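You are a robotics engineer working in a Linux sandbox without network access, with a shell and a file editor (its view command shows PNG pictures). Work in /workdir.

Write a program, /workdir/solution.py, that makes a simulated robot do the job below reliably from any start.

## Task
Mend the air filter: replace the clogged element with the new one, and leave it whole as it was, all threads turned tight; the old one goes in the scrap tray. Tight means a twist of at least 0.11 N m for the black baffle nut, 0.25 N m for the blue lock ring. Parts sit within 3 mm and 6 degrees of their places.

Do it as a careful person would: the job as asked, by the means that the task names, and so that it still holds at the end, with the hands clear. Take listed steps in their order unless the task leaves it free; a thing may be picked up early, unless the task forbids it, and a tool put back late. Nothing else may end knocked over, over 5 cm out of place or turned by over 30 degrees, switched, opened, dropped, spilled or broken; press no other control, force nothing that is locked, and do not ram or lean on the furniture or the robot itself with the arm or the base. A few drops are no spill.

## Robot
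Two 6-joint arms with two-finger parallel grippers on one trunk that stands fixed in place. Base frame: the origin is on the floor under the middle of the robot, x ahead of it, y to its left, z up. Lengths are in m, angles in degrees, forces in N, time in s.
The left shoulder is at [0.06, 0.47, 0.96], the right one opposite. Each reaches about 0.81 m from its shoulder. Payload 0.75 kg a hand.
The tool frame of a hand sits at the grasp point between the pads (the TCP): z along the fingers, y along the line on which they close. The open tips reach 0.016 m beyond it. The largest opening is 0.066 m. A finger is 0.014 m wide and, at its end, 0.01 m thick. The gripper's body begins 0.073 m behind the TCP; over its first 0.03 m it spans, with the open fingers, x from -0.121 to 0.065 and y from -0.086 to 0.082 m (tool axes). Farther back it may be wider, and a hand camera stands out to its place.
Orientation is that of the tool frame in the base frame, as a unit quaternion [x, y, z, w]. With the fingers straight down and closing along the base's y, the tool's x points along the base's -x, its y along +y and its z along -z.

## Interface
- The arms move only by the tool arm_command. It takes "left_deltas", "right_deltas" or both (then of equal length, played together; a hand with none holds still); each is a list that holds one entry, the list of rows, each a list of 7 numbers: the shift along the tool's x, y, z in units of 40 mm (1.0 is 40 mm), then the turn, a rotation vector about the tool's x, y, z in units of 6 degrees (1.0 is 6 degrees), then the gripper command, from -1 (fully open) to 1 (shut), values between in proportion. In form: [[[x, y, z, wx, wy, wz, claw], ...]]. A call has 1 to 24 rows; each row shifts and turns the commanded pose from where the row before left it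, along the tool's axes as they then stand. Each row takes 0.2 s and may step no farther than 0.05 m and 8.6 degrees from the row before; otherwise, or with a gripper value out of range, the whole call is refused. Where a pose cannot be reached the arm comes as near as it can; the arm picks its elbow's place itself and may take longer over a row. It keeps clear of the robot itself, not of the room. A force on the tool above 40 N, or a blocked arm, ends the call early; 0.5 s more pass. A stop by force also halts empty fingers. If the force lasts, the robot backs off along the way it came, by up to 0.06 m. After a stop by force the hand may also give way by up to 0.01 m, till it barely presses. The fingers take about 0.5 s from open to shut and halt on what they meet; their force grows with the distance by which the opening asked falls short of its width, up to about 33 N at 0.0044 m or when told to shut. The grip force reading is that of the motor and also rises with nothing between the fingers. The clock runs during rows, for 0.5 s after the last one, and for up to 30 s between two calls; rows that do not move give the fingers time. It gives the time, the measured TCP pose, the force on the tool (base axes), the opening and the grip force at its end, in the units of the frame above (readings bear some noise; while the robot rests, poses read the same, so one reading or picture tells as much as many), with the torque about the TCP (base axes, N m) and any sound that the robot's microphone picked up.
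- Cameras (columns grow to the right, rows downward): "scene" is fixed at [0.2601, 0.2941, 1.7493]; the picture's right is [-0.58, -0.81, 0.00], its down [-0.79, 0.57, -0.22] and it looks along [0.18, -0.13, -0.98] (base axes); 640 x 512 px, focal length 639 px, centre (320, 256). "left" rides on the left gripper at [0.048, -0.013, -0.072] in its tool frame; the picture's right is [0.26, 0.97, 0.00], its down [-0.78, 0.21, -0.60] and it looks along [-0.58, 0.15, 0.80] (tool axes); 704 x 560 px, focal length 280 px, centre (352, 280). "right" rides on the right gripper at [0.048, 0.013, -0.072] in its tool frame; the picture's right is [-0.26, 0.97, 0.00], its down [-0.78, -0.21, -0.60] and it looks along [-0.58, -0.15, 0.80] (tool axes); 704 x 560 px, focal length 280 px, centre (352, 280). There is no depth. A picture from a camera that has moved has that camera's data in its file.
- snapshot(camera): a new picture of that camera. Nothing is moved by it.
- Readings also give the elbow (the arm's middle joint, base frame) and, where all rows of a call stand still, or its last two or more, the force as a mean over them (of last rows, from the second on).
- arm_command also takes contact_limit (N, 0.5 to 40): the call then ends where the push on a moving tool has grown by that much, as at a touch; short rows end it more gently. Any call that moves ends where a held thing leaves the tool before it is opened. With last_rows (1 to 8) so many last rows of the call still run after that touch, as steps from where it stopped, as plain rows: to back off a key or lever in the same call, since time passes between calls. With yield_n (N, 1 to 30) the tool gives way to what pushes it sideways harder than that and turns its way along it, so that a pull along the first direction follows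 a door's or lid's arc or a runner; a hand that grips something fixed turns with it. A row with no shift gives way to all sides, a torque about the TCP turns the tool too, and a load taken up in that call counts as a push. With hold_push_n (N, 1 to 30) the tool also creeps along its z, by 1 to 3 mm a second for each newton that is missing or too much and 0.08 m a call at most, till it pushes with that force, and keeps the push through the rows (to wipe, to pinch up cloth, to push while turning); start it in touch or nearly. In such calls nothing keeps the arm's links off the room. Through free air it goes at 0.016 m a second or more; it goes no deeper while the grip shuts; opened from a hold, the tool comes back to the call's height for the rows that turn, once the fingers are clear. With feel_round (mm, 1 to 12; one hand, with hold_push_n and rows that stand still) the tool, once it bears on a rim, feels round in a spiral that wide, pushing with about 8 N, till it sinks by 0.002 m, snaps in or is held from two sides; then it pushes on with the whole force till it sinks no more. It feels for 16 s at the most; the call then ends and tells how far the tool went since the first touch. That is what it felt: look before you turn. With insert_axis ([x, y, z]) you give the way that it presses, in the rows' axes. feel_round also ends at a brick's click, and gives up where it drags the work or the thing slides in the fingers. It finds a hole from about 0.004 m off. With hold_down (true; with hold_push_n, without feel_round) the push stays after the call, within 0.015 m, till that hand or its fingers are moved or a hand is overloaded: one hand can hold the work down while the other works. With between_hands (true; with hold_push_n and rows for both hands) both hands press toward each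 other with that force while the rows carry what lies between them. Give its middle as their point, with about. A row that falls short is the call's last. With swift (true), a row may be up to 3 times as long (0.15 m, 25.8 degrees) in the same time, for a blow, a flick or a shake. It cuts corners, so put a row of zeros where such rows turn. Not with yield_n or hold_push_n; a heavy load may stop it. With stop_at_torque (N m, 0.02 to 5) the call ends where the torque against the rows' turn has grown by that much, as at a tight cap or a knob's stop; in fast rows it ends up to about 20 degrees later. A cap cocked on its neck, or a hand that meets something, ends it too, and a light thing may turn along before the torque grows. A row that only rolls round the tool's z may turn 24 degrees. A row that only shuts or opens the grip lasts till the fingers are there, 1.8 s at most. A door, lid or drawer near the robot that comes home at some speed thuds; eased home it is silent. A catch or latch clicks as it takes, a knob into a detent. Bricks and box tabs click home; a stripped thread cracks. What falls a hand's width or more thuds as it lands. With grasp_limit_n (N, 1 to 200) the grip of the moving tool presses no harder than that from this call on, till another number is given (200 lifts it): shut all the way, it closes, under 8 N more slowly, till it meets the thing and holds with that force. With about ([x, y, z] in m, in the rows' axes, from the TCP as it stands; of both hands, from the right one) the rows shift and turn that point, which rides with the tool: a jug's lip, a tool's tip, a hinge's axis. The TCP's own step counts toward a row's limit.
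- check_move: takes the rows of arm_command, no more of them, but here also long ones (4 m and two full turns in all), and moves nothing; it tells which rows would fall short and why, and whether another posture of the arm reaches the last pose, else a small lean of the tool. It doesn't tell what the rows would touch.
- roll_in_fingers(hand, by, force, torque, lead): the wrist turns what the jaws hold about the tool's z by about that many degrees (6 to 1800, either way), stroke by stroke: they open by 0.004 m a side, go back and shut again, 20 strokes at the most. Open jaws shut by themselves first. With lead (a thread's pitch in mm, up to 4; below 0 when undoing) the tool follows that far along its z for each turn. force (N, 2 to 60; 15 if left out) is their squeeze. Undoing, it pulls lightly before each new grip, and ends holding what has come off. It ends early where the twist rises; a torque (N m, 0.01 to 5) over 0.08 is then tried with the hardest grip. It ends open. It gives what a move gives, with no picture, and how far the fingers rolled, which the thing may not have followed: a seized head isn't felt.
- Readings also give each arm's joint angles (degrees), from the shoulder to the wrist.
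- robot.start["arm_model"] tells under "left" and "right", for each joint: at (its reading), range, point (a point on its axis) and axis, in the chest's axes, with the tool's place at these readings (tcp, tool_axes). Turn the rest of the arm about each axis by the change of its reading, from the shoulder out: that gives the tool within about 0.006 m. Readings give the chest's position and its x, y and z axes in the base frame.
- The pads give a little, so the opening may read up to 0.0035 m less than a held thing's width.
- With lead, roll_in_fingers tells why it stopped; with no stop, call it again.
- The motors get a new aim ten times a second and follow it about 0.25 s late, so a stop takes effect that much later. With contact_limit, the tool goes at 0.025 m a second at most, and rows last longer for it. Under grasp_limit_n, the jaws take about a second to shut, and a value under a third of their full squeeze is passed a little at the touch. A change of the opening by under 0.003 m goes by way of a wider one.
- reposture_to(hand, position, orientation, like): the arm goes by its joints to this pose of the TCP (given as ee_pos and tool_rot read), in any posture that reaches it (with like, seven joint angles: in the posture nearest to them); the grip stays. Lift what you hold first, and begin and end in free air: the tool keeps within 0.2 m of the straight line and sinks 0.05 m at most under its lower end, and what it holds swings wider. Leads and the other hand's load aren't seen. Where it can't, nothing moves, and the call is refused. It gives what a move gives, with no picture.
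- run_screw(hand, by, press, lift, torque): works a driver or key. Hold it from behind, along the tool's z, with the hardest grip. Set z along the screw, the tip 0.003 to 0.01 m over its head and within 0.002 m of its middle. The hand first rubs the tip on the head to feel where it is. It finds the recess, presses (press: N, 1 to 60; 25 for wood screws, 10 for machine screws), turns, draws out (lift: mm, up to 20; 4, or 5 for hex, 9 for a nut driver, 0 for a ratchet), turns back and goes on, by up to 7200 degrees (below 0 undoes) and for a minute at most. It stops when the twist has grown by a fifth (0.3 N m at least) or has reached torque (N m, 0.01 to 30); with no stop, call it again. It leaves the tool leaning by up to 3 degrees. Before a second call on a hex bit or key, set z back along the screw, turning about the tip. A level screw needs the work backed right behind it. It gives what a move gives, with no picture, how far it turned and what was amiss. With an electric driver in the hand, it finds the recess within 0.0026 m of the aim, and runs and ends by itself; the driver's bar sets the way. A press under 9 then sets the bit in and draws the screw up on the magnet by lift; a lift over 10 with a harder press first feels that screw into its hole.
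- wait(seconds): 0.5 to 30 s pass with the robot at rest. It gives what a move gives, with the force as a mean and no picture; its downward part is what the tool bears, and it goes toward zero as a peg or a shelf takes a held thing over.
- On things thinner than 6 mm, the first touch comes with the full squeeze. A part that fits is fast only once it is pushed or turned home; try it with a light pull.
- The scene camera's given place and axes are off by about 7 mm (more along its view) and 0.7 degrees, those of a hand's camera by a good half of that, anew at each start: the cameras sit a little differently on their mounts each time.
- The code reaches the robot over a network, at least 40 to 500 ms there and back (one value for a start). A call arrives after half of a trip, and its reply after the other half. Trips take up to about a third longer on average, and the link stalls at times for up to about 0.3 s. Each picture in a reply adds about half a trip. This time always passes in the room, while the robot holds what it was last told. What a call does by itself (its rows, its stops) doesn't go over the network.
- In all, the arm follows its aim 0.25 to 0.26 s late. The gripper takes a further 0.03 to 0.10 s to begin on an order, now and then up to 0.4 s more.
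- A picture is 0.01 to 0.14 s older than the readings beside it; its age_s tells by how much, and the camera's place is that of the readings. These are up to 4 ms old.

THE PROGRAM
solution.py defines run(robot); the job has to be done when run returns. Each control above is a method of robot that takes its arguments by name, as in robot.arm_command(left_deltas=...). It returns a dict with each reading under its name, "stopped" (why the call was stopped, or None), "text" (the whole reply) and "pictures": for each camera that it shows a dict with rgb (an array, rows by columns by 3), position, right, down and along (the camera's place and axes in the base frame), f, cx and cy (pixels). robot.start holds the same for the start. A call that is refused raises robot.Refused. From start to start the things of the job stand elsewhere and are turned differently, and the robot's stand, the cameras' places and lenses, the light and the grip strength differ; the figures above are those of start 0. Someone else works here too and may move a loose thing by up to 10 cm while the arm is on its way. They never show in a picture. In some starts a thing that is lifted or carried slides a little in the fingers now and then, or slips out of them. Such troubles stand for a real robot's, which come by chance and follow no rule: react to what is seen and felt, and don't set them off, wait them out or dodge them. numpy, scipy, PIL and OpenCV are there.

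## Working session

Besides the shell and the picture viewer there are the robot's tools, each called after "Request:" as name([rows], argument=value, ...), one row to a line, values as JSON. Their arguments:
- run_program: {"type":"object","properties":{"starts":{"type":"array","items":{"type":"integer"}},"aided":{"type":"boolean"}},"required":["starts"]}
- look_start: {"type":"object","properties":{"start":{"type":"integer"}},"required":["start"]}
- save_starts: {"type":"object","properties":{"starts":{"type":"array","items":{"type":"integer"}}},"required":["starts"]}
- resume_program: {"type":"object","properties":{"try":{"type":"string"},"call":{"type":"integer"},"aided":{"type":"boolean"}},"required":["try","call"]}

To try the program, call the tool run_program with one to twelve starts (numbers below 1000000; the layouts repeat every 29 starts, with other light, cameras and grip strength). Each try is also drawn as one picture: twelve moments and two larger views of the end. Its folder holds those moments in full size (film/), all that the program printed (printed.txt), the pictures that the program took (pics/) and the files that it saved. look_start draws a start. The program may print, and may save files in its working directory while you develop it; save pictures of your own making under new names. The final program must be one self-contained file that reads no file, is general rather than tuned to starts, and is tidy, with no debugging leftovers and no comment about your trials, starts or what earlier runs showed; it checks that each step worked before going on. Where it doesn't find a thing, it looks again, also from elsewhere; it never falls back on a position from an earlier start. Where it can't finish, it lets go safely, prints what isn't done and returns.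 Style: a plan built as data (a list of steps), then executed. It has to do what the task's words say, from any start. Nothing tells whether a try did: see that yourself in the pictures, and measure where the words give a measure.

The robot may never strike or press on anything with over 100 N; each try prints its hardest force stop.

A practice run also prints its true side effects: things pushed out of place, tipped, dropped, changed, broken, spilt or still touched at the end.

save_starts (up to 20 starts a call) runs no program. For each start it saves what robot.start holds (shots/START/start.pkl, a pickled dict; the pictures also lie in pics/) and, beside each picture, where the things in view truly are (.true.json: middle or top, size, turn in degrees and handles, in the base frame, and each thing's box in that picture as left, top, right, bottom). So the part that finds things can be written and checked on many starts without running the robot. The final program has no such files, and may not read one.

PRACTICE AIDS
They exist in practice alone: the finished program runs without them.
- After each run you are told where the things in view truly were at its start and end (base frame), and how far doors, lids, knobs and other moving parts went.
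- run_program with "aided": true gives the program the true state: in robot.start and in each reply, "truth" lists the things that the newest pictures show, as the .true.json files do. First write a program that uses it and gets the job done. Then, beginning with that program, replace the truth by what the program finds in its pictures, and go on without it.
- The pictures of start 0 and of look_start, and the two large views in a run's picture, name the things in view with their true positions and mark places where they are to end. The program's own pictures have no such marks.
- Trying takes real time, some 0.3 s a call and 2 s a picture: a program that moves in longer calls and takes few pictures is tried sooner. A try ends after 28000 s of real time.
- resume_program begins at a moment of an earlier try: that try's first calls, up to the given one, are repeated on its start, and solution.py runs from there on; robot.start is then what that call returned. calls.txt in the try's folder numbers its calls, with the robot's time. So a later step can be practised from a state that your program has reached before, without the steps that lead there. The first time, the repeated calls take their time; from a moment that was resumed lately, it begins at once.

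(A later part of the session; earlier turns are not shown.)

```bash
cd /workdir; ls; wc -l src/*.py; md5sum solution.py dev/solution_037.py; cat dev/mk.sh; cat dev/x10.py; ls runs | tail -5
```

```text
dev
pics
runs
shots
solution.py
src
src_037
start0
  107 src/a_geo.py
  400 src/b_vis.py
  265 src/c_arm.py
  146 src/d_bench.py
  605 src/e_job.py
   47 src/f_run.py
 1570 total
020dbac6f2ff1ae595ef28c693872cd3  solution.py
5c572fcf4772d199a6ed002528e365a2  dev/solution_037.py
#!/bin/bash
cd /workdir; cat src/[a-y]_*.py dev/dbg.py "$1" > solution.py; python3 -c "import ast;ast.parse(open('/workdir/solution.py').read())"

# deliberate drops
class Quit(Exception): pass
def drop(job,arm):
    part=arm.load; row=lambda c:{arm.name+'_deltas':[[[0]*6+[c]]]}
    job.robot.arm_command(**row(max(-1,1-2*(part.width+.012)/OPEN)))
    job.robot.arm_command(**{arm.name+'_deltas':[[[0]*6+[max(-1,1-2*(part.width+.012)/OPEN)]]*3]}); 
    arm.claw=max(-1,1-2*(part.width+.012)/OPEN); x,y,_=arm.tool[:3,3]; arm.load=None
    part.pose,part.lost=standing((x,y,part.rest*(math.hypot(x,y)<.015))),True
    job.robot.wait(seconds=2)
    job.robot.snapshot(camera=arm.name); job.robot.snapshot(camera='scene')
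    P('DROPPED',part.name,'from',mm(arm.tool[:3,3]),tstr(part), bstr())
    if D.truth[NAMES[part.name]]['centre'][2]<.7: raise Quit
def fetch(job,part):
    if not carry_out(job,'fetch',(lambda job:job.fetch(part),),[]): raise Quit
    arm=job.hand; P('FETCHED',tstr(part),mm(arm.hold[:3,3]),'slant %.1f'%arm.slant)
def drops(job,key,cases):
    part=job.parts[key]; arm=job.hand
    for where,h in cases:
        fetch(job,part)
        if where=='axis':
            def at(z): return standing((0,0,z),turn_of((pointing_down((0,0,0),arm.bearing((0,0)))@arm.hold)[:3,:3])[2])@inv(arm.hold)
            job.travel(arm,at(OVER_STUD)); job.look(arm); arm.move(at(max(OVER_STUD,part.rest+h)),within=.0015); job.look(arm); arm.move(at(part.rest+h),step=.006,within=.0015)
        elif where=='side':
            spots=job.free_spots(part,{arm}); spot=unit(spots[RNG.integers(min(3,len(spots)))][1])*h
            tool=standing(spot+.127*UP,turn_of((pointing_down((0,0,0),arm.bearing((0,0)))@arm.hold)[:3,:3])[2])@inv(arm.hold)
            job.travel(arm,tool)
        else:
            tool=job.plan_place(arm,job.free_spots(part,{arm}))[1]
            job.travel(arm,raised(tool,h)); arm.move(arm.in_reach(raised(tool,h)))
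        drop(job,arm)
        carry_out(job,'recover',(Job.recover,),[])
    fetch(job,part)


def bstr():
    b=D.truth.get('clear filter bowl')
    return '' if not b else f"BOWL {mm(np.array(b['centre'])-(*D.F,.74))} tilt {b['tilt']}"
_tstr=tstr
def tstr(part): return _tstr(part)+(' '+bstr() if part.name=='bowl' and D.F is not None else '')
hook(Job,'upend',lambda job,r,arm:state(arm,'  upended'))
SEED=0
def exp(job):
    global RNG
    RNG=np.random.default_rng(SEED+int(abs(job.hand.state[9])*1000))
    for step in PLAN0[2:3]: assert carry_out(job,*step)
    try: drops(job,'bowl',[('side',r) for r in RNG.uniform(.035,.08,3)])
    except Quit: P('QUIT')
_hunt=Job.hunt
def hunt(job,*a):
    try: return _hunt(job,*a)
    except Trouble: raise Quit
Job.hunt=hunt
Job.exp=exp; PLAN0=PLAN[:]
PLAN[2:]=[('exp',(exp,),[])]
Job.let_go=lambda job:None
ATTEMPTS=3
037_start523
038_start1
038_start12
038_start14
038_start3
```

```bash
cd /workdir; cat src/a_geo.py src/b_vis.py
```

```text
"""Mend the air filter: open it, scrap the clogged element, fit the new one and screw it all tight.

Things are found by fitting their outlines to the pictures of the hand cameras. The same pictures show
the filter's plate, against which each arm's true place is kept up to date. PLAN, at the end, lists the steps.
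"""

import itertools
import math
from dataclasses import dataclass

import cv2
import numpy as np
from scipy import ndimage
from scipy.spatial.transform import Rotation

inv = np.linalg.inv
norm = np.linalg.norm
UP = np.array([0.0, 0.0, 1.0])
JOINTS = [0, 1, 3, 4, 5, 6]      # the third of the seven readings is a dummy
TIP = 0.016                      # the fingertips reach this far beyond the TCP
OPEN = 0.066
GAPE = 0.024                     # the fingers open this much wider than what they take
TRUNK_FRONT = 0.17               # the robot's own body reaches this far ahead
BENCH_HEIGHTS = np.arange(0.68, 0.81, 0.03)      # the levels at which the filter is sought
RING_SEAT = 0.0494
LYING, TUMBLED = 104, 110        # the tilt of the bowl as it lies in its ring, and beyond which it has slid back
BENCH_GREEN = np.array([108, 137, 116], np.float32)


class Trouble(Exception):
    """A step did not work out."""


# ---------------------------------------------------------------- geometry

def frame(rotation=None, origin=(0, 0, 0)):
    pose = np.eye(4)
    pose[:3, 3] = origin
    if rotation is not None:
        pose[:3, :3] = rotation
    return pose


def turned(vector):
    """Rotation matrix of a rotation vector in degrees."""
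    return cv2.Rodrigues(np.radians(np.asarray(vector, float)))[0]


def turn_of(matrix):
    return Rotation.from_matrix(matrix).as_rotvec(degrees=True)


def apply(pose, points):
    return np.asarray(points) @ pose[:3, :3].T + pose[:3, 3]


def unit(vector):
    return vector / np.maximum(norm(vector, axis=-1, keepdims=True), 1e-12)


def excess(value, limit):
    return np.maximum(value - limit, 0.0)


def wrap(degrees):
    return (degrees + 180) % 360 - 180


def standing(position, yaw=0.0):
    return frame(turned((0, 0, yaw)), position)


def pointing_down(position, yaw):
    """Tool pose with the fingers straight down; at yaw 0 they close along y."""
    return frame(turned((0, 0, yaw)) @ np.diag([-1.0, 1.0, -1.0]), position)


def yaw_of(tool):
    return math.degrees(math.atan2(-tool[0, 1], tool[1, 1]))


def heading_of(vector):
    return math.degrees(math.atan2(vector[1], vector[0]))


def tilt_of(pose):
    return math.degrees(math.acos(np.clip(pose[2, 2], -1, 1)))


def raised(pose, height):
    return frame(origin=height * UP) @ pose


def tipped(pose, vector):
    """The pose turned about its own origin by a rotation vector in the outer axes."""
    return frame(turned(vector) @ pose[:3, :3], pose[:3, 3])


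def difference(a, b):
    """Shift (m) and turn (rad) that take pose a to pose b, in a's axes."""
    step = inv(a) @ b
    return np.r_[step[:3, 3], np.radians(turn_of(step[:3, :3]))]


def moved(pose, step):
    return pose @ frame(turned(np.degrees(step[3:])), step[:3])


# ---------------------------------------------------------------- pictures

def is_bench(rgb):
    red, green, blue = cv2.split(cv2.blur(rgb, (3, 3)))
    level = (red + green + blue) / 3 + 10
    return (green - (red + blue) / 2 > 0.1 * level) & (green - red > 0.09 * level) & (level > 45)


class View:
    """A picture, balanced on the bench's green, with its camera's pose.

    channel holds the images in which edges are sought, colour the masks by which things are spotted.
    """

    def __init__(self, picture):
        self.rgb = np.asarray(picture["rgb"])
        self.f, self.centre = picture["f"], np.array([picture["cx"], picture["cy"]])
        axes = np.stack([picture["right"], picture["down"], picture["along"]], 1)
        self.pose = frame(Rotation.from_matrix(axes).as_matrix(), picture["position"])
        self.blind = np.zeros(self.rgb.shape[:2], bool)
        rgb = self.rgb.astype(np.float32)
        bench = is_bench(rgb)
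        if bench.mean() > 0.02:
            rgb *= BENCH_GREEN / np.median(rgb[bench], 0)
            bench = is_bench(rgb)
        red, green, blue = cv2.split(rgb)
        light = (red + green + blue) / 3
        share = 110 / (light + 10)
        self.channel = {
            "any": rgb * 0.6,
            "dark": -light,
            "grey": ((red + blue) / 2 - green) * share,
            "blue": (blue - (red + green) / 2) * share,
            "yellow": (np.minimum(red, green) - blue) * share,
        }
        self.channel["black"] = self.channel["grey"] - light
        neutral = ~bench & (abs(red - blue) * share < 22)
        masks = {
            "green": bench,
            "white": neutral & (light > 110),
            "black": neutral & (light < 110),
            "brown": ((red - green) * share > 14) & (light < 100) & (self.channel["yellow"] < 48),
            "blue": self.channel["blue"] > 25,
            "yellow": self.channel["yellow"] > 48,
            "brass": self.channel["yellow"] > 18,
        }
        self.colour = {name: mask.astype(np.float32) for name, mask in masks.items()}

    def pixels(self, points):
        """Pixels of points given in the camera's frame."""
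        return self.centre + self.f * points[..., :2] / np.maximum(points[..., 2:], 1e-3)

    def project(self, points):
        return self.pixels(apply(inv(self.pose), points))

    def on_level(self, pixel, height):
        """Where the ray through a pixel meets the level plane at that height."""
        ray = self.pose[:3, :3] @ np.r_[(np.asarray(pixel) - self.centre) / self.f, 1]
        return self.pose[:3, 3] + ray * (height - self.pose[2, 3]) / min(ray[2], -1e-3)

    def sees(self, pixels):
        rows, columns = self.blind.shape
        u, v = pixels[..., 0], pixels[..., 1]
        inside = (u > 3) & (v > 3) & (u < columns - 3) & (v < rows - 3)
        return inside & ~self.blind[np.clip(v, 0, rows - 1).astype(int), np.clip(u, 0, columns - 1).astype(int)]

    def sample(self, image, pixels):
        flat = (pixels.reshape(len(pixels), -1, 2) - 0.5).astype(np.float32)
        values = cv2.remap(image, flat[..., 0], flat[..., 1], cv2.INTER_LINEAR, borderMode=cv2.BORDER_REPLICATE)
        return values.reshape(pixels.shape[:-1] + image.shape[2:])


# An outline is (points, tangents, outward directions). A model maps the camera's place, in the
# thing's own frame, to a list of (channel, outline); the channel falls off in the outward direction.

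def segment(start, end, outward, count):
    start, end = np.array(start, float), np.array(end, float)
    along = (np.arange(count)[:, None] + 0.5) / count
    return start + along * (end - start), np.tile(unit(end - start), (count, 1)), np.tile(outward, (count, 1)) * 1.0


def circle(radius, height, count):
    angle = np.arange(count) * 2 * np.pi / count
    out = np.stack([np.cos(angle), np.sin(angle), 0 * angle], 1)
    return out * radius + height * UP, np.cross(UP, out), out


def joined(*outlines):
    return tuple(np.concatenate(column) for column in zip(*outlines))


def where(outline, keep):
    return tuple(column[keep] for column in outline)


def facing(outline, eye):
    return ((eye - outline[0]) * outline[2]).sum(1) > 0


def cylinder(eye, radius, low, high, count):
    """The silhouette of a cylinder that stands on the z axis."""
    pieces = []
    for height, sign in ((low, -1), (high, 1)):
        rim = circle(radius, height, count)
        points, tangents, outward = where(rim, facing(rim, eye) != (sign * (eye[2] - height) > 0))
        pieces.append((points, tangents, unit(outward + sign * UP)))
    if norm(eye[:2]) > 1.2 * radius:
        for sign in (-1, 1):
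            angle = math.atan2(eye[1], eye[0]) + sign * math.acos(radius / norm(eye[:2]))
            out = np.array([math.cos(angle), math.sin(angle), 0])
            pieces.append(segment(out * radius + low * UP, out * radius + high * UP, out,
                                  math.ceil(count * (high - low) / (10 * radius))))
    return joined(*pieces)


def visible(eye, outline, columns, beyond=0.0):
    """The part of an outline that no column (radius, low, high) hides; with beyond 1, nor backs."""
    points = outline[0]
    hidden = np.zeros(len(points), bool)
    ray = eye - points
    rise = np.where(abs(ray[:, 2]) < 1e-6, 1e-6, ray[:, 2])
    nearest = -(points[:, :2] * ray[:, :2]).sum(1) / np.maximum((ray[:, :2] ** 2).sum(1), 1e-12)
    for radius, low, high in columns:
        first, last = np.sort(np.clip([(low - points[:, 2]) / rise, (high - points[:, 2]) / rise], -beyond, 1), 0)
        closest = points[:, :2] + np.clip(nearest, first, last)[:, None] * ray[:, :2]
        hidden |= (norm(closest, axis=1) < radius) & (last > first)
    return where(outline, ~hidden)


def silhouette(eye, columns, count):
    return joined(*[visible(eye, cylinder(eye, *column, count), [other for other in columns if other != column], 1.0)
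                    for column in columns])


def find_edges(view, channel, pixels, normals, reach):
    """Offsets along the normals to the strongest nearby fall of a channel, and where one was found."""
    steps = np.arange(-reach - 1.5, reach + 1.51, 0.5)
    sideways = normals[:, ::-1] * (-1, 1)
    probes = (pixels[:, None, None] + steps[:, None, None] * normals[:, None, None]
              + np.array([-1, 0, 1])[:, None] * sideways[:, None, None])
    profile = view.sample(view.channel[channel], probes).mean(2)
    fall, steps = profile[:, :-4] - profile[:, 4:], steps[2:-2]
    if channel == "any":
        fall = np.sqrt(8 * norm(fall, axis=2))
    peak = (fall[:, 1:-1] >= fall[:, :-2]) & (fall[:, 1:-1] > fall[:, 2:])
    score = np.where(peak, (fall * np.exp(-0.5 * (steps / (0.8 * reach + 1)) ** 2))[:, 1:-1], -1e9)
    row, best = np.arange(len(pixels)), score.argmax(1) + 1
    before, top, after = fall[row, best - 1], fall[row, best], fall[row, best + 1]
    offset = steps[best] + 0.25 * (before - after) / np.minimum(before - 2 * top + after, -1e-6)
    return offset, peak[row, best - 1] & (top > 5)


def outline_in(view, relative, outline):
    """The pixels and outward normals of an outline's part that the view shows, and its points."""
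    points, tangents, outward = outline
    pixels = view.pixels(apply(relative, points))
    normals = unit(view.pixels(apply(relative, points + 1e-4 * tangents)) - pixels)[:, ::-1] * (1, -1)
    normals *= np.sign(((view.pixels(apply(relative, points + 1e-4 * outward)) - pixels) * normals).sum(1))[:, None]
    keep = view.sees(pixels)
    return pixels[keep], normals[keep], points[keep]


class Fit:
    """The pose at which a model's outlines lie on a picture's edges.

    spread is how far (m, m, m, rad, rad, rad in the thing's own axes) the pose may lie from the
    guess. Of the outline's points in view, count were found and missing were not; support is the share found.
    """

    def __init__(self, view, model, guess, spread, reaches=(6, 4, 2.5, 2)):
        camera = inv(view.pose)
        prior = np.diag((0.4 / np.asarray(spread, float)) ** 2)
        self.pose, self.information = guess, np.zeros((6, 6))
        self.support, self.count, self.missing = 0.0, 0, 0
        for reach in reaches:
            relative, found, shown = camera @ self.pose, [], 0
            for channel, outline in model(inv(relative)[:3, 3]):
                pixels, normals, points = outline_in(view, relative, outline)
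                if len(pixels):
                    offset, good = find_edges(view, channel, pixels, normals, reach)
                    found.append(where((points, pixels + offset[:, None] * normals, normals), good))
                    shown += len(pixels)
            if not found:
                return
            points, edges, normals = joined(*found)
            for turn in range(5):
                relative = camera @ self.pose
                seen = apply(relative, points)
                miss = ((view.pixels(seen) - edges) * normals).sum(1)
                depth = np.maximum(seen[:, 2:], 1e-3)
                slope = view.f / depth * np.c_[normals, -(normals * seen[:, :2] / depth).sum(1)] @ relative[:3, :3]
                jacobian = np.c_[slope, np.cross(points, slope)]
                weight = (1 + (miss / max(0.6, 0.6 * reach * 0.6 ** turn)) ** 2) ** -2
                self.information = jacobian.T @ (jacobian * weight[:, None])
                pull = jacobian.T @ (weight * miss) + prior @ difference(guess, self.pose)
                self.pose = moved(self.pose, -np.linalg.solve(self.information + prior, pull))
            self.count = int((abs(miss) < np.maximum(1.0, 0.0005 * view.f / depth[:, 0])).sum())
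            self.support, self.missing = self.count / shown, shown - self.count


def sweep(view, model, guess, span, step, yaws=(0,), band=0.003):
    """The level shift and turn of a guess at which the model's outlines show the most contrast."""
    line = np.arange(-span, span + 1e-9, step)
    shifts = np.array([(x, y, 0) for x in line for y in line])
    blur = max(0.6, 0.4 * step * view.f / norm(guess[:3, 3] - view.pose[:3, 3]))
    smooth, best = {}, (-np.inf, guess)
    for yaw in yaws:
        pose = frame(turned((0, 0, yaw)) @ guess[:3, :3], guess[:3, 3])
        score = np.zeros(len(shifts))
        for channel, outline in model(apply(inv(pose), view.pose[:3, 3])):
            points, _, outward = where(outline, slice(None, None, 3))
            if len(points) == 0 or channel == "any":
                continue
            if channel not in smooth:
                smooth[channel] = cv2.GaussianBlur(view.channel[channel], (0, 0), blur)
            inner, outer = (view.project(apply(pose, points + sign * band * outward) + shifts[:, None])
                            for sign in (-1, 1))
            contrast = view.sample(smooth[channel], inner) - view.sample(smooth[channel], outer)
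            score += (np.clip(contrast, -20, 20) * view.sees(outer) * view.sees(inner)).sum(1)
        if score.max() > best[0]:
            best = score.max(), frame(origin=shifts[score.argmax()]) @ pose
    return best[1]


# ---------------------------------------------------------------- shapes

def finger_model(opening):
    """The three straight edges of each finger's silhouette, in the tool frame."""
    lines = []
    for side in (-1, 1):
        heel = np.array([-0.0022, side * opening / 2, TIP])
        back = np.array([-0.362, side * 0.1, -1])
        shoulder = np.array([0.0077, side * (opening / 2 + 0.0019), TIP])
        ridge = np.array([0.198, side * 0.44, -1])
        lines += [segment(heel + (0.0015, 0, 0), heel + (0.0088, 0, 0), (0, 0, 1), 14),
                  segment(heel + 0.002 * back, heel + 0.04 * back, (-1, 0, 0), 40),
                  segment(shoulder + 0.003 * ridge, shoulder + 0.02 * ridge, (1, 0, 0), 30)]
    return lambda eye: [("dark", joined(*lines))]


def finger_hulls(opening):
    """Convex pieces, in the tool frame, that enclose what a hand's camera sees of its fingers."""
    pieces = []
    for side in (-1, 1):
        corners = [(-0.0022, 0, TIP), (0.0081, 0, TIP), (0.0081, 0.002, TIP), (-0.0022, 0.002, TIP),
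                   (-0.024, 0.006, -0.044), (0.02, 0.006, -0.044), (0.02, 0.029, -0.044), (-0.024, 0.029, -0.044)]
        pieces.append(np.array([(x, side * (opening / 2 + y), z) for x, y, z in corners]))
    return pieces


def base_model(columns):
    """The filter's plate and bolts, z up from the bench; columns are what stands on its axis."""
    corners = [(0.05, -0.07), (0.05, 0.07), (-0.05, 0.07), (-0.05, -0.07)]
    outward = [(1, 0, 0), (0, 1, 0), (-1, 0, 0), (0, -1, 0)]
    plate = joined(*[segment((*corners[k], 0.008), (*corners[(k + 1) % 4], 0.008), outward[k], 40) for k in range(4)])
    columns = [(0.041, 0, 0.048), (0.027, 0.04, 0.061), *columns]

    def model(eye):
        bolts = []
        for place in ((x, y, 0) for x in (-0.039, 0.039) for y in (-0.059, 0.059)):
            points, tangents, out = cylinder(eye - place, 0.0048, 0.0093, 0.0132, 20)
            bolts.append((points + place, tangents, out))
        return [("grey", visible(eye, plate, columns)), ("dark", visible(eye, joined(*bolts), columns))]
    return model


def hand_points(opening):
    """Points, in the tool frame, on the parts of a hand that could meet something."""
    points = [(x, y, -0.073) for x in np.linspace(-0.121, 0.065, 11) for y in (-0.03, 0, 0.03)]
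    points += [(x, y, -0.073) for x in (-0.035, 0, 0.035) for y in np.linspace(-0.086, 0.086, 9)]
    for back in (0, 0.015, 0.03, 0.045, 0.06):
        points += [(x * (0.007 + 0.25 * back), side * (opening / 2 + y), TIP - back)
                   for x in (-1, 1) for y in (0, 0.008 + 0.4 * back) for side in (-1, 1)]
    return np.array(points)


# Round things are stacks of columns (radius, low, high), z up from the middle of the underside.
ELEMENT = [(0.01245, 0.0, 0.0297)]
NUT = [(0.0138, 0.0, 0.0035), (0.0112, 0.0035, 0.0152)]
RING = [(0.0293, 0.0, 0.0166)]
BOWL = [(0.0185, 0.0166, 0.066)]
DRAIN = [(0.0047, 0.068, 0.078), (0.0033, 0.078, 0.0805)]


def element_model(eye, channel="grey"):
    radius, low, high = ELEMENT[0]
    parts = [(channel, silhouette(eye, ELEMENT, 64))]
    for end, sign in ((low, -1), (high, 1)):
        if sign * (eye[2] - end) > 0.3 * norm(eye[:2]):
            rim = circle(radius, end, 64)
            parts.append(("any", joined(where(rim, facing(rim, eye)), circle(0.0072, end, 48))))
    return parts


def close_element_model(eye):
    return element_model(eye, "any")


def nut_model(eye, channel="black"):
    parts = [(channel, silhouette(eye, NUT, 64))]
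    if abs(eye[2]) > 0.5 * norm(eye[:2]):
        parts.append(("dark", circle(0.0033, NUT[1][2] * (eye[2] > 0), 16)))
    return parts


def close_nut_model(eye):
    return nut_model(eye, "dark")


def ring_model(eye):
    parts = [("blue", visible(eye, silhouette(eye, RING, 96), [(0.021, 0.0176, 0.07)] + DRAIN))]
    if eye[2] > 0.5 * norm(eye[:2]):
        lip = circle(0.0192, RING[0][2], 48)
        points, tangents, outward = where(lip, facing(lip, eye))
        parts.append(("blue", (points, tangents, -outward)))
    return parts


def bowl_model(eye):
    return ring_model(eye) + [("yellow", silhouette(eye, DRAIN, 24))]


def loose_ring_model(eye):
    parts = [("blue", silhouette(eye, RING, 96))]
    if eye[2] < -0.3 * norm(eye[:2]):
        parts.append(("any", circle(0.0255, 0.0, 32)))
    return parts


@dataclass(eq=False)
class Part:
    """A loose round part. Heights are those of its underside."""

    name: str
    colour: str
    columns: list
    model: object            # its outlines against the bench ...
    close_model: object      # ... and in the fingers or on the filter
    grip_height: float       # of the TCP above its underside
    width: float             # between the pads
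    stances: dict            # the tilts at which it comes to rest, each with how unlikely that is
    rest: float = 0.0        # its height when set on the filter
    leeway: float = 0.0      # how much higher it may seem when it sits there
    sink: float = 0.0        # how much farther the hand goes down once it rests
    coloured: float = 0.5    # the least share of it that shows its colour
    reversible: bool = False
    ring: object = None      # the loose ring round it, by which it is seen once it has fallen over
    pose: object = None      # where it was last seen
    turn: float = 0.0        # how far carrying it has turned it
    lost: bool = False

    def __post_init__(self):
        self.radius, self.height = self.columns[0][0], self.columns[-1][2]
        self.points = np.concatenate([circle(radius, z, 16)[0] for radius, *ends in self.columns for z in ends])
        self.waist = np.mean(max((ends for _, *ends in self.columns), key=np.ptp)) * UP
        self.gape = min(OPEN, self.width + GAPE)

    def resting(self, tilt):
        """Its pose on the bench, tipped by this much towards x, with its middle over the origin."""
        pose = frame(turned((0, tilt, 0)))
        points = apply(pose, self.points)
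        pose[:3, 3] = -apply(pose, (0, 0, self.columns[0][2] / 2))[0], 0, -points[:, 2].min()
        return pose

    def lit_points(self, pose):
        """Points on the faces that are turned upward at this pose."""
        radius, low, high = self.columns[0]
        side, _, outward = joined(*[circle(0.95 * radius, z, 24) for z in np.linspace(low, high, 5)[1:4]])
        faces = [circle(0.8 * radius, z, 24)[0] for z, sign in ((low, -1), (high, 1)) if sign * pose[2, 2] > 0.7]
        return apply(pose, np.concatenate(faces + [side[outward @ pose[2, :3] > 0.7]]))

    @property
    def handle(self):
        """What to take it by."""
        return self.ring if self.ring and tilt_of(self.pose) > TUMBLED else self

    @property
    def on_filter(self):
        return self.pose is not None and norm(self.pose[:2, 3]) < 0.015 and self.pose[2, 3] > 0.04

    @property
    def sits(self):
        aside, above = norm(self.pose[:2, 3]), self.pose[2, 3] - self.rest
        return aside < 0.003 and -0.008 < above < self.leeway and tilt_of(self.pose) < 6


@dataclass
class Thread:
    """How a part is screwed on."""

    name: str
    part: Part
    model: object
    grip_height: float
    width: float
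    pitch: float
    seat: float              # the part's height when screwed home
    tight: float             # the twist at which it counts as tight
    gauged: bool = False     # whether seat is as the camera has seen it
```

```bash
cd /workdir; cat src/c_arm.py src/d_bench.py
```

```text
# ---------------------------------------------------------------- arms

class Arm:
    """One arm, steered in the bench frame: the origin lies on the bench under the filter's axis.

    The true joint angles are the readings plus offsets that are learnt from pictures of the filter's
    plate. Each joint trails its command by its sag plus its friction, so commands lead by as much.
    Waist and wrist are counted anticlockwise as seen from above.
    """

    FRICTION = np.array([0.15, 1.2, 0.28, 0.1, 0.1, 0.15])
    OFFSET_SPREAD = np.array([2.5, 0.6, 0.6, 5.0, 2.0, 4.0])

    def __init__(self, robot, name):
        self.robot, self.name = robot, name
        model, chest = robot.start["arm_model"][name], np.array(robot.start["chest position"])
        axes = np.array(robot.start["chest axes"]).T
        self.home = frame(Rotation.from_matrix(axes @ np.array(model["tool_axes"]).T).as_matrix(),
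                          axes @ model["tcp"] + chest)
        self.pivots = np.array(model["point"])[JOINTS] @ axes.T + chest
        self.axes = unit(np.array(model["axis"])[JOINTS] @ axes.T)
        self.signs = np.sign([self.axes[0, 2], 1, 1, 1, 1, -self.axes[5] @ self.home[:3, 2]])
        self.axes *= self.signs[:, None]
        self.pivots[5], self.axes[5] = self.home[:3, 3], -self.home[:3, 2]
        self.zero = np.array(model["at"])[JOINTS] * self.signs
        self.limits = np.sort(np.array(model["range"])[JOINTS] * self.signs[:, None])
        self.state = np.zeros(10)        # six joint offsets, then the bench frame's x, y, z and yaw
        self.covariance = np.diag(np.r_[self.OFFSET_SPREAD, 0.02, 0.02, 0.01, 5.0] ** 2)
        self.sag = np.array([0.0, -1.05, 0.6, 0.0, -0.6, 0.0])
        self.claw = -1.0
        self.load, self.hold = None, None        # the part in the fingers and its pose in the tool frame
        self.calibrated = self.placed = False
        self.read(robot.start)
        self.command = self.joints.copy()
        self.last_look = self.joints.copy()
        self.mount = inv(self.forward(self.joints)[0]) @ View(robot.start["pictures"][name]).pose

    def forward(self, joints):
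        """The tool's pose in the base frame at these joint angles, and its Jacobian (per radian)."""
        chain, axes, pivots = np.eye(4), [], []
        for axis, pivot, angle in zip(self.axes, self.pivots, joints - self.zero):
            axes.append(chain[:3, :3] @ axis)
            pivots.append(apply(chain, pivot))
            rotation = turned(axis * angle)
            chain = chain @ frame(rotation, pivot - rotation @ pivot)
        tool = chain @ self.home
        return tool, np.c_[np.cross(axes, tool[:3, 3] - np.array(pivots)), axes].T

    def tool_at(self, state):
        return inv(standing(state[6:9], state[9])) @ self.forward(self.joints + state[:6])[0]

    @property
    def tool(self):
        return self.tool_at(self.state)

    @property
    def bench(self):
        """The bench frame's pose in the base frame."""
        return standing(self.state[6:9], self.state[9])

    @property
    def shoulder(self):
        return apply(inv(self.bench), self.pivots[1])

    @property
    def slant(self):
        """The angle between the carried part's axis and the fingers."""
        return math.degrees(math.atan2(self.hold[0, 2], -self.hold[2, 2]))

    def bearing(self, point):
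        """The yaw at which the wrist stands in the middle of its range over this point."""
        return heading_of(point[:2] - self.shoulder[:2])

    def solve(self, tool, seed=None):
        """The joint readings at which the tool truly has this pose, or None."""
        if seed is None:
            bearing = self.bearing(tool[:3, 3])
            seed = np.array([bearing, 30, 70, 0, 80, wrap(yaw_of(tool) - bearing)])
        goal, joints = self.bench @ tool, seed + self.state[:6]
        for _ in range(25):
            now, jacobian = self.forward(joints)
            miss = np.r_[goal[:3, 3] - now[:3, 3], np.radians(turn_of(goal[:3, :3] @ now[:3, :3].T))]
            if abs(miss).max() < 1e-5:
                joints = joints - self.state[:6]
                margin = np.array([2, 4, 12, 2, 2, 2])
                inside = (joints > self.limits[:, 0] + margin) & (joints < self.limits[:, 1] - margin)
                return joints if inside.all() and joints[4] > 15 else None
            step = np.degrees(np.linalg.solve(jacobian.T @ jacobian + 1e-6 * np.eye(6), jacobian.T @ miss))
            joints = joints + step / max(1, abs(step).max() / 20)
        return None

    def in_reach(self, tool):
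        """This pose, leant outward as far as the arm needs to reach it."""
        across = np.cross(UP, unit((tool[:3, 3] - self.shoulder) * (1, 1, 0)))
        for lean in range(0, 61, 5):
            if self.solve(tipped(tool, -lean * across)) is not None:
                return tipped(tool, -lean * across)
        raise Trouble(f"the {self.name} hand cannot reach {np.round(tool[:3, 3], 3)}")

    def read(self, reply):
        """Take in a reply; the TCP's position refines the rounded joint angles."""
        self.reply = reply
        joints = np.array(reply[self.name + "_joint angles"])[JOINTS] * self.signs
        tool, jacobian = self.forward(joints)
        slope = np.radians(jacobian[:3])
        miss = np.array(reply[self.name + "_ee_pos"]) - tool[:3, 3]
        self.joints = joints + slope.T @ np.linalg.solve(slope @ slope.T + 0.005 ** 2 * np.eye(3), miss)
        self.opening = reply[self.name + "_opening"]
        return reply

    def play(self, commands, **options):
        """Send joint commands as rows. Returns False if a stop asked for in options ended them."""
        rows, pose = [], self.forward(self.command)[0]
        for command in commands:
            target = self.forward(command)[0]
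            step = difference(pose, target)
            turn = np.degrees(step[3:])
            rolls = norm(step[:3]) < 1e-6 and norm(turn[:2]) < 1e-4
            parts = max(1, math.ceil(norm(step[:3]) / 0.048), math.ceil(norm(turn) / (23.9 if rolls else 8.5)))
            for part in range(parts):
                shift = turned(-turn * part / parts) @ step[:3] / parts
                row = np.r_[shift / 0.04, turn / parts / 6, self.claw]
                rows.append([0.0 if abs(value) < 1e-7 else float(value) for value in row])
            pose = target
        self.command = commands[-1]
        for first in range(0, len(rows), 24):
            reply = self.read(self.robot.arm_command(**{self.name + "_deltas": [rows[first:first + 24]]}, **options))
            if reply["stopped"]:
                self.command = self.joints.copy()
            elif "out of reach" in reply["text"]:
                self.command = self.joints + self.sag
            if self.load and self.opening < self.load.width - 0.008:
                part = self.unload()
                x, y, _ = self.tool[:3, 3]
                part.pose, part.lost = standing((x, y, part.rest * (math.hypot(x, y) < 0.015))), True
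                raise Trouble(f"the {part.name} slipped out of the fingers")
            if reply["stopped"] and "stop_at_torque" in options and "torque" in reply["stopped"]:
                return False
            if reply["stopped"]:
                raise Trouble(f"the {self.name} arm was stopped ({reply['stopped']})")
        return True

    def follow(self, path, learn):
        """Run through joint readings, each command leading by the sag and the friction, and end relaxed."""
        commands, last = [], self.joints
        lead = self.command - self.joints - self.sag
        for joints in path:
            way = np.where(abs(joints - last) > 0.03, np.sign(joints - last), 0)
            wanted = np.where(way != 0, way * self.FRICTION, np.clip(lead, -self.FRICTION, self.FRICTION))
            if abs(wanted - lead)[1] > 1 and abs(joints - last)[:5].max() < 3:
                commands.append(last + self.sag + lead + 0.85 * (wanted - lead))
            lead, last = wanted, joints
            commands.append(joints + self.sag + lead)
        self.play(commands + [commands[-1]] * 2 + [path[-1] + self.sag])
        if learn:
            self.sag += 0.4 * np.clip(np.where(way != 0, path[-1] - self.joints, 0), -1, 1)

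    def line(self, target, step):
        """Joint readings along the straight way to a pose."""
        start, path, joints = self.tool, [], self.joints
        end = self.solve(target)
        if end is None:
            raise Trouble(f"the {self.name} hand cannot reach {np.round(target[:3, 3], 3)}")
        roll = joints[0] + joints[5] - end[0] - end[5]
        rest = turn_of(target[:3, :3] @ (start[:3, :3] @ turned((0, 0, roll))).T)
        shift = target[:3, 3] - start[:3, 3]
        count = max(1, math.ceil(norm(shift) / step), math.ceil((abs(roll) + norm(rest)) / 7.5))
        for share in np.arange(1, count) / count:
            rotation = turned(rest * share) @ start[:3, :3] @ turned((0, 0, roll * share))
            joints = self.solve(frame(rotation, start[:3, 3] + shift * share), joints)
            if joints is None:
                return [self.joints + (end - self.joints) * k / count for k in range(1, count + 1)]
            path.append(joints)
        return path + [end]

    def move(self, target, step=0.03, within=None, learn=True):
        """Go straight to a pose; with within, correct until the TCP is that near. Returns the miss."""
        for _ in range(7):
            self.follow(self.line(target, step), learn)
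            miss = target[:3, 3] - self.tool[:3, 3]
            if within is None or (norm(miss[:2]) < within and abs(miss[2]) < 2 * within):
                break
        return miss

    def ease(self):
        """Stop pressing on whatever the hand bears on."""
        self.play([self.joints + self.sag])

    def roll(self, wrist, step=23.5, **options):
        """Turn the wrist alone to this reading; rising readings undo a thread."""
        end = np.r_[self.command[:5], wrist]
        count = max(1, math.ceil(abs(wrist - self.command[5]) / step))
        path = [self.command + (end - self.command) * k / count for k in range(1, count + 1)]
        return self.play(path + [end] * 2, **options)

    def twist(self):
        """The torque with which the wrist is turning a thread home."""
        return self.reply[self.name + "_ft_torque"][2]

    def take(self, part, hold):
        self.load, self.hold = part, hold
        part.turn -= yaw_of(self.tool)

    def unload(self):
        part, self.load = self.load, None
        part.turn += yaw_of(self.tool)
        return part

    def open(self, opening=OPEN):
        if self.load:
            self.unload()
        self.claw = max(-1.0, 1 - 2 * opening / OPEN)
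        self.play([self.command])

    def shut(self, force, width):
        """Shut the fingers on something this wide."""
        self.claw = 1.0
        self.play([self.command], grasp_limit_n=force)
        if not -0.005 < self.opening - width < 0.0075:
            raise Trouble(f"the fingers shut to {self.opening:.4f} m instead of {width:.4f} m")

    def look(self):
        view = View(self.robot.snapshot(camera=self.name)["pictures"][self.name])
        view.pose = self.tool @ self.mount
        for piece in finger_hulls(self.opening):
            view.blind |= covered(view, apply(self.tool, piece)) > 0
        return view

    def find_mount(self):
        """Place the camera on the hand by where it sees the open fingers."""
        view = self.look()
        view.blind[:], view.pose = False, self.mount
        fit = Fit(view, finger_model(OPEN), np.eye(4), [0.005] * 3 + [0.008] * 3, (24, 16, 8, 4, 2.5, 2))
        if fit.support > 0.75:
            self.mount = inv(fit.pose) @ self.mount
        return fit.support > 0.75

    def place_by(self, view, model, guess=None):
        """Update the joint offsets and the bench frame from a view of the filter's base."""
        travel = abs(self.joints - self.last_look)[:5].max()
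        covariance = self.covariance + np.diag(np.r_[np.full(6, 0.04 + 0.006 * travel), np.zeros(4)] ** 2)

        def seen(state):
            return inv(self.tool_at(state) @ self.mount)

        expected = seen(self.state)
        slope = np.array([difference(expected, seen(self.state + 1e-4 * axis)) / 1e-4 for axis in np.eye(10)]).T
        doubt = np.sqrt(np.diag(slope @ covariance @ slope.T))
        if guess is None:
            guess = sweep(view, model, np.eye(4), 0.018, 0.003) if doubt[:2].max() > 0.003 else np.eye(4)
        reaches = (12, 8, 4, 2.5, 2) if doubt[:2].max() > 0.0015 else (6, 4, 2.5, 2)
        fit = Fit(view, model, guess, np.maximum(3 * doubt, [0.004] * 3 + [0.02] * 3), reaches)
        if fit.count < 70 or fit.support < 0.75 or fit.count - 2 * fit.missing < 60:
            return False
        scatter = 0.5 * max(1.0, 130 / fit.count) ** 2       # in pixels; a partial view counts for less
        noise = inv(fit.information / scatter ** 2 + np.eye(6)) + np.diag([1e-4] * 3 + [5e-4] * 3) ** 2
        gain = covariance @ slope.T @ inv(slope @ covariance @ slope.T + noise)
        measured, estimate = inv(view.pose) @ fit.pose, self.state
        for _ in range(3):
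            estimate = self.state + gain @ (difference(seen(estimate), measured) + slope @ (estimate - self.state))
        self.state, self.covariance = estimate, (np.eye(10) - gain @ slope) @ covariance
        self.last_look = self.joints.copy()
        view.pose = self.tool @ self.mount
        return True

# ---------------------------------------------------------------- the bench

CELL = 0.004
PLATE = np.array([(x, y, z) for x in (-0.05, 0.05) for y in (-0.07, 0.07) for z in (0, 0.008)])
HOUSING = np.concatenate([circle(radius, z, 12)[0] for radius, z in ((0.037, 0.008), (0.037, 0.045), (0.012, 0.07))])
LOOKALIKES = {"white": PLATE, "black": HOUSING}      # what, of the filter itself, has a loose part's colour
GRID = np.array([[(x, y, 0.0) for y in np.arange(-0.52, 0.52, CELL)] for x in np.arange(-0.4, 0.4, CELL)])


def from_above(view, colour, height):
    """A colour's mask on the grid, taken at a height over the bench, and which cells the view shows."""
    pixels = view.project(GRID + height * UP)
    seen = view.sees(pixels)
    return view.sample(view.colour[colour], pixels) * seen, seen


def covered(view, points):
    """The mask of what a convex thing covers in a view."""
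    hull = cv2.convexHull(np.clip(view.project(points), -3000, 3000).astype(np.int32))
    return cv2.dilate(cv2.fillConvexPoly(np.zeros(view.blind.shape, np.float32), hull, 1), np.ones((7, 7), np.uint8))


def box_mean(image, size):
    return ndimage.uniform_filter(image, 2 * round(size / CELL / 2) + 1)


def find_filter(view, levels):
    """The best supported pose of the closed filter in a view, sought at these levels of the bench."""
    base = base_model([(0.032, 0.04, 0.075), (0.022, 0.06, 0.135)])

    def model(eye):
        seat = RING_SEAT * UP
        return base(eye) + [(channel, (points + seat, *rest)) for channel, (points, *rest) in ring_model(eye - seat)]

    blue = cv2.dilate(np.uint8(view.colour["blue"]), np.ones((5, 5)))
    count, _, sizes, middles = cv2.connectedComponentsWithStats(blue)
    best = (0.0, None)
    for blob in sorted(range(1, count), key=lambda blob: -sizes[blob, 4])[:4]:
        for bench in levels:
            place = view.on_level(middles[blob], bench + 0.06) - 0.06 * UP
            across = sizes[blob, 2:4].max() * norm(place + 0.06 * UP - view.pose[:3, 3]) / view.f
            if 0.035 < across < 0.13:
                guess = sweep(view, model, standing(place), 0.016, 0.004, range(-90, 90, 10), 0.004)
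                fit = Fit(view, model, guess, [0.02] * 3 + [0.08] * 3, (8, 5, 3, 2))
                if fit.count > 70 and tilt_of(fit.pose) < 12 and fit.support > best[0]:
                    best = fit.support, fit.pose
        if best[0] > 0.6:
            break
    return best


def find_tray(view):
    """The corners of the yellow tray, if the view shows most of it."""
    yellow, _ = from_above(view, "yellow", 0.024)
    labels, count = ndimage.label(ndimage.binary_opening(yellow > 0.5, iterations=2))
    for label in range(1, count + 1):
        cells = GRID[labels == label][:, :2].astype(np.float32)
        box = cv2.minAreaRect(cells)
        if len(cells) * CELL ** 2 > 0.005 and 0.08 < min(box[1]) and 0.1 < max(box[1]) < 0.16:
            return np.c_[cv2.boxPoints(box), np.zeros(4)]
    return None


def share_of(view, colours, points):
    """Which share of these points shows one of the colours; 0 if few of them are in view."""
    pixels = view.project(points)
    pixels = pixels[view.sees(pixels)]
    if len(pixels) < 0.3 * len(points):
        return 0.0
    return sum(view.sample(view.colour[colour], pixels) for colour in colours).mean()


def fit_part(view, part, guess, span=0.012, yaws=(0,)):
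    """How well, and at which pose near the guess, a view shows the part as it stands or lies."""
    model = part.model
    if guess[2, 3] > 0.04:
        model, span = part.close_model, 0.0
    if span:
        guess = sweep(view, model, guess, span, 0.002, yaws, 0.002)
    lying = abs(guess[2, 2]) < 0.9
    spread = [0.003, 0.004, 0.004, 0.2, 0.03, 1e-4] if lying else [0.004, 0.004, 0.003, 0.008, 0.008, 1e-4]
    fit = Fit(view, model, guess, spread, (5, 3, 2, 2))
    if fit.count < 24 or share_of(view, [part.colour], part.lit_points(fit.pose)) < part.coloured:
        return 0.0, guess
    return fit.support, fit.pose


def judge_by_drain(view, bowl, pose):
    """The bowl's pose, given its ring's, as the brass drain bears it out; None if the view leaves it open.

    The bowl stands in its ring, lies in it, or has slid back out of it. A ring flat on its back is
    given a slight tilt towards the drain.
    """
    def shows_drain(pose, play):
        points = [circle(play * radius, z, 16)[0] for radius in (0.001, 0.0025, 0.004) for z in (0.07, 0.076)]
        return share_of(view, ["brass"], apply(pose, np.concatenate(points))) > 0.5 / play ** 2

    tilt, place = tilt_of(pose), apply(pose, bowl.ring.waist) * (1, 1, 0)
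    if tilt < 45:
        return pose if shows_drain(pose, 1) else None
    if tilt > 160:
        points = np.concatenate([circle(radius, 0.01, 36)[0] for radius in (0.007, 0.01, 0.013)])
        brass = view.sample(view.colour["brass"], view.project(place + points))
        return standing(place, heading_of(brass @ points)) @ bowl.ring.resting(179) if brass.sum() > 2 else None
    for turn in (0, 180):
        lying = standing(place, heading_of(pose[:3, 2]) + turn) @ bowl.resting(LYING)
        if abs(lying[:3, 2] @ pose[:3, 2]) > 0.92 and shows_drain(lying, 3):
            return lying
    return pose if tilt > TUMBLED else None


def stands_free(view, points):
    """Whether a view shows bench, tray or the filter's plate round most of a thing."""
    inside = covered(view, points)
    around = (cv2.dilate(inside, np.ones((7, 7))) > inside) & ~view.blind
    ground = view.colour["green"] + view.colour["yellow"] + covered(view, PLATE) > 0
    return view.sees(view.project(points)).mean() > 0.5 and ground[around].mean() > 0.55


def search_part(view, part):
    """The best supported pose of a part anywhere on the bench, in whichever way it has come to rest."""
    level = 0.75 * part.columns[0][2]
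    mask, _ = from_above(view, part.colour, level)
    if part.colour in LOOKALIKES:
        mask *= 1 - view.sample(covered(view, LOOKALIKES[part.colour]), view.project(GRID + part.waist))
    score = box_mean(mask, 1.6 * part.radius) - box_mean(mask, 5 * part.radius)
    peaks = (score > 0.15) & (score == ndimage.maximum_filter(score, 9)) & (norm(GRID, axis=-1) > 0.045)
    halo = circle(2.4 * part.radius, 0, 24)[0]
    places = [place for place in GRID[peaks][np.argsort(-score[peaks])]
              if norm(place) < 0.08 or share_of(view, ["green", "yellow"], place + halo) > 0.3]
    best = (0.0, None)
    for place in places[:6]:
        leeway = 0.008 + 0.025 * norm(place - view.pose[:3, 3])
        for tilt, handicap in part.stances.items():
            guess = standing(place) @ part.resting(tilt)
            if tilt % 180:
                middle = apply(guess, np.mean(part.columns[0][1:]) * UP)
                guess[:3, 3] += view.on_level(view.project(place + level * UP), middle[2]) - middle
            for yaws in np.arange(0, 360, 15).reshape(4, -1) if tilt % 180 else [(0,)]:
                support, pose = fit_part(view, part, guess, 0.016, yaws)
                points = apply(pose, part.points)
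                rests = abs(points[:, 2].min() - 0.003) < leeway and norm(points[:, :2], axis=1).min() > 0.03
                if support - handicap > best[0] and rests and stands_free(view, points):
                    best = support - handicap, pose
    return best
```

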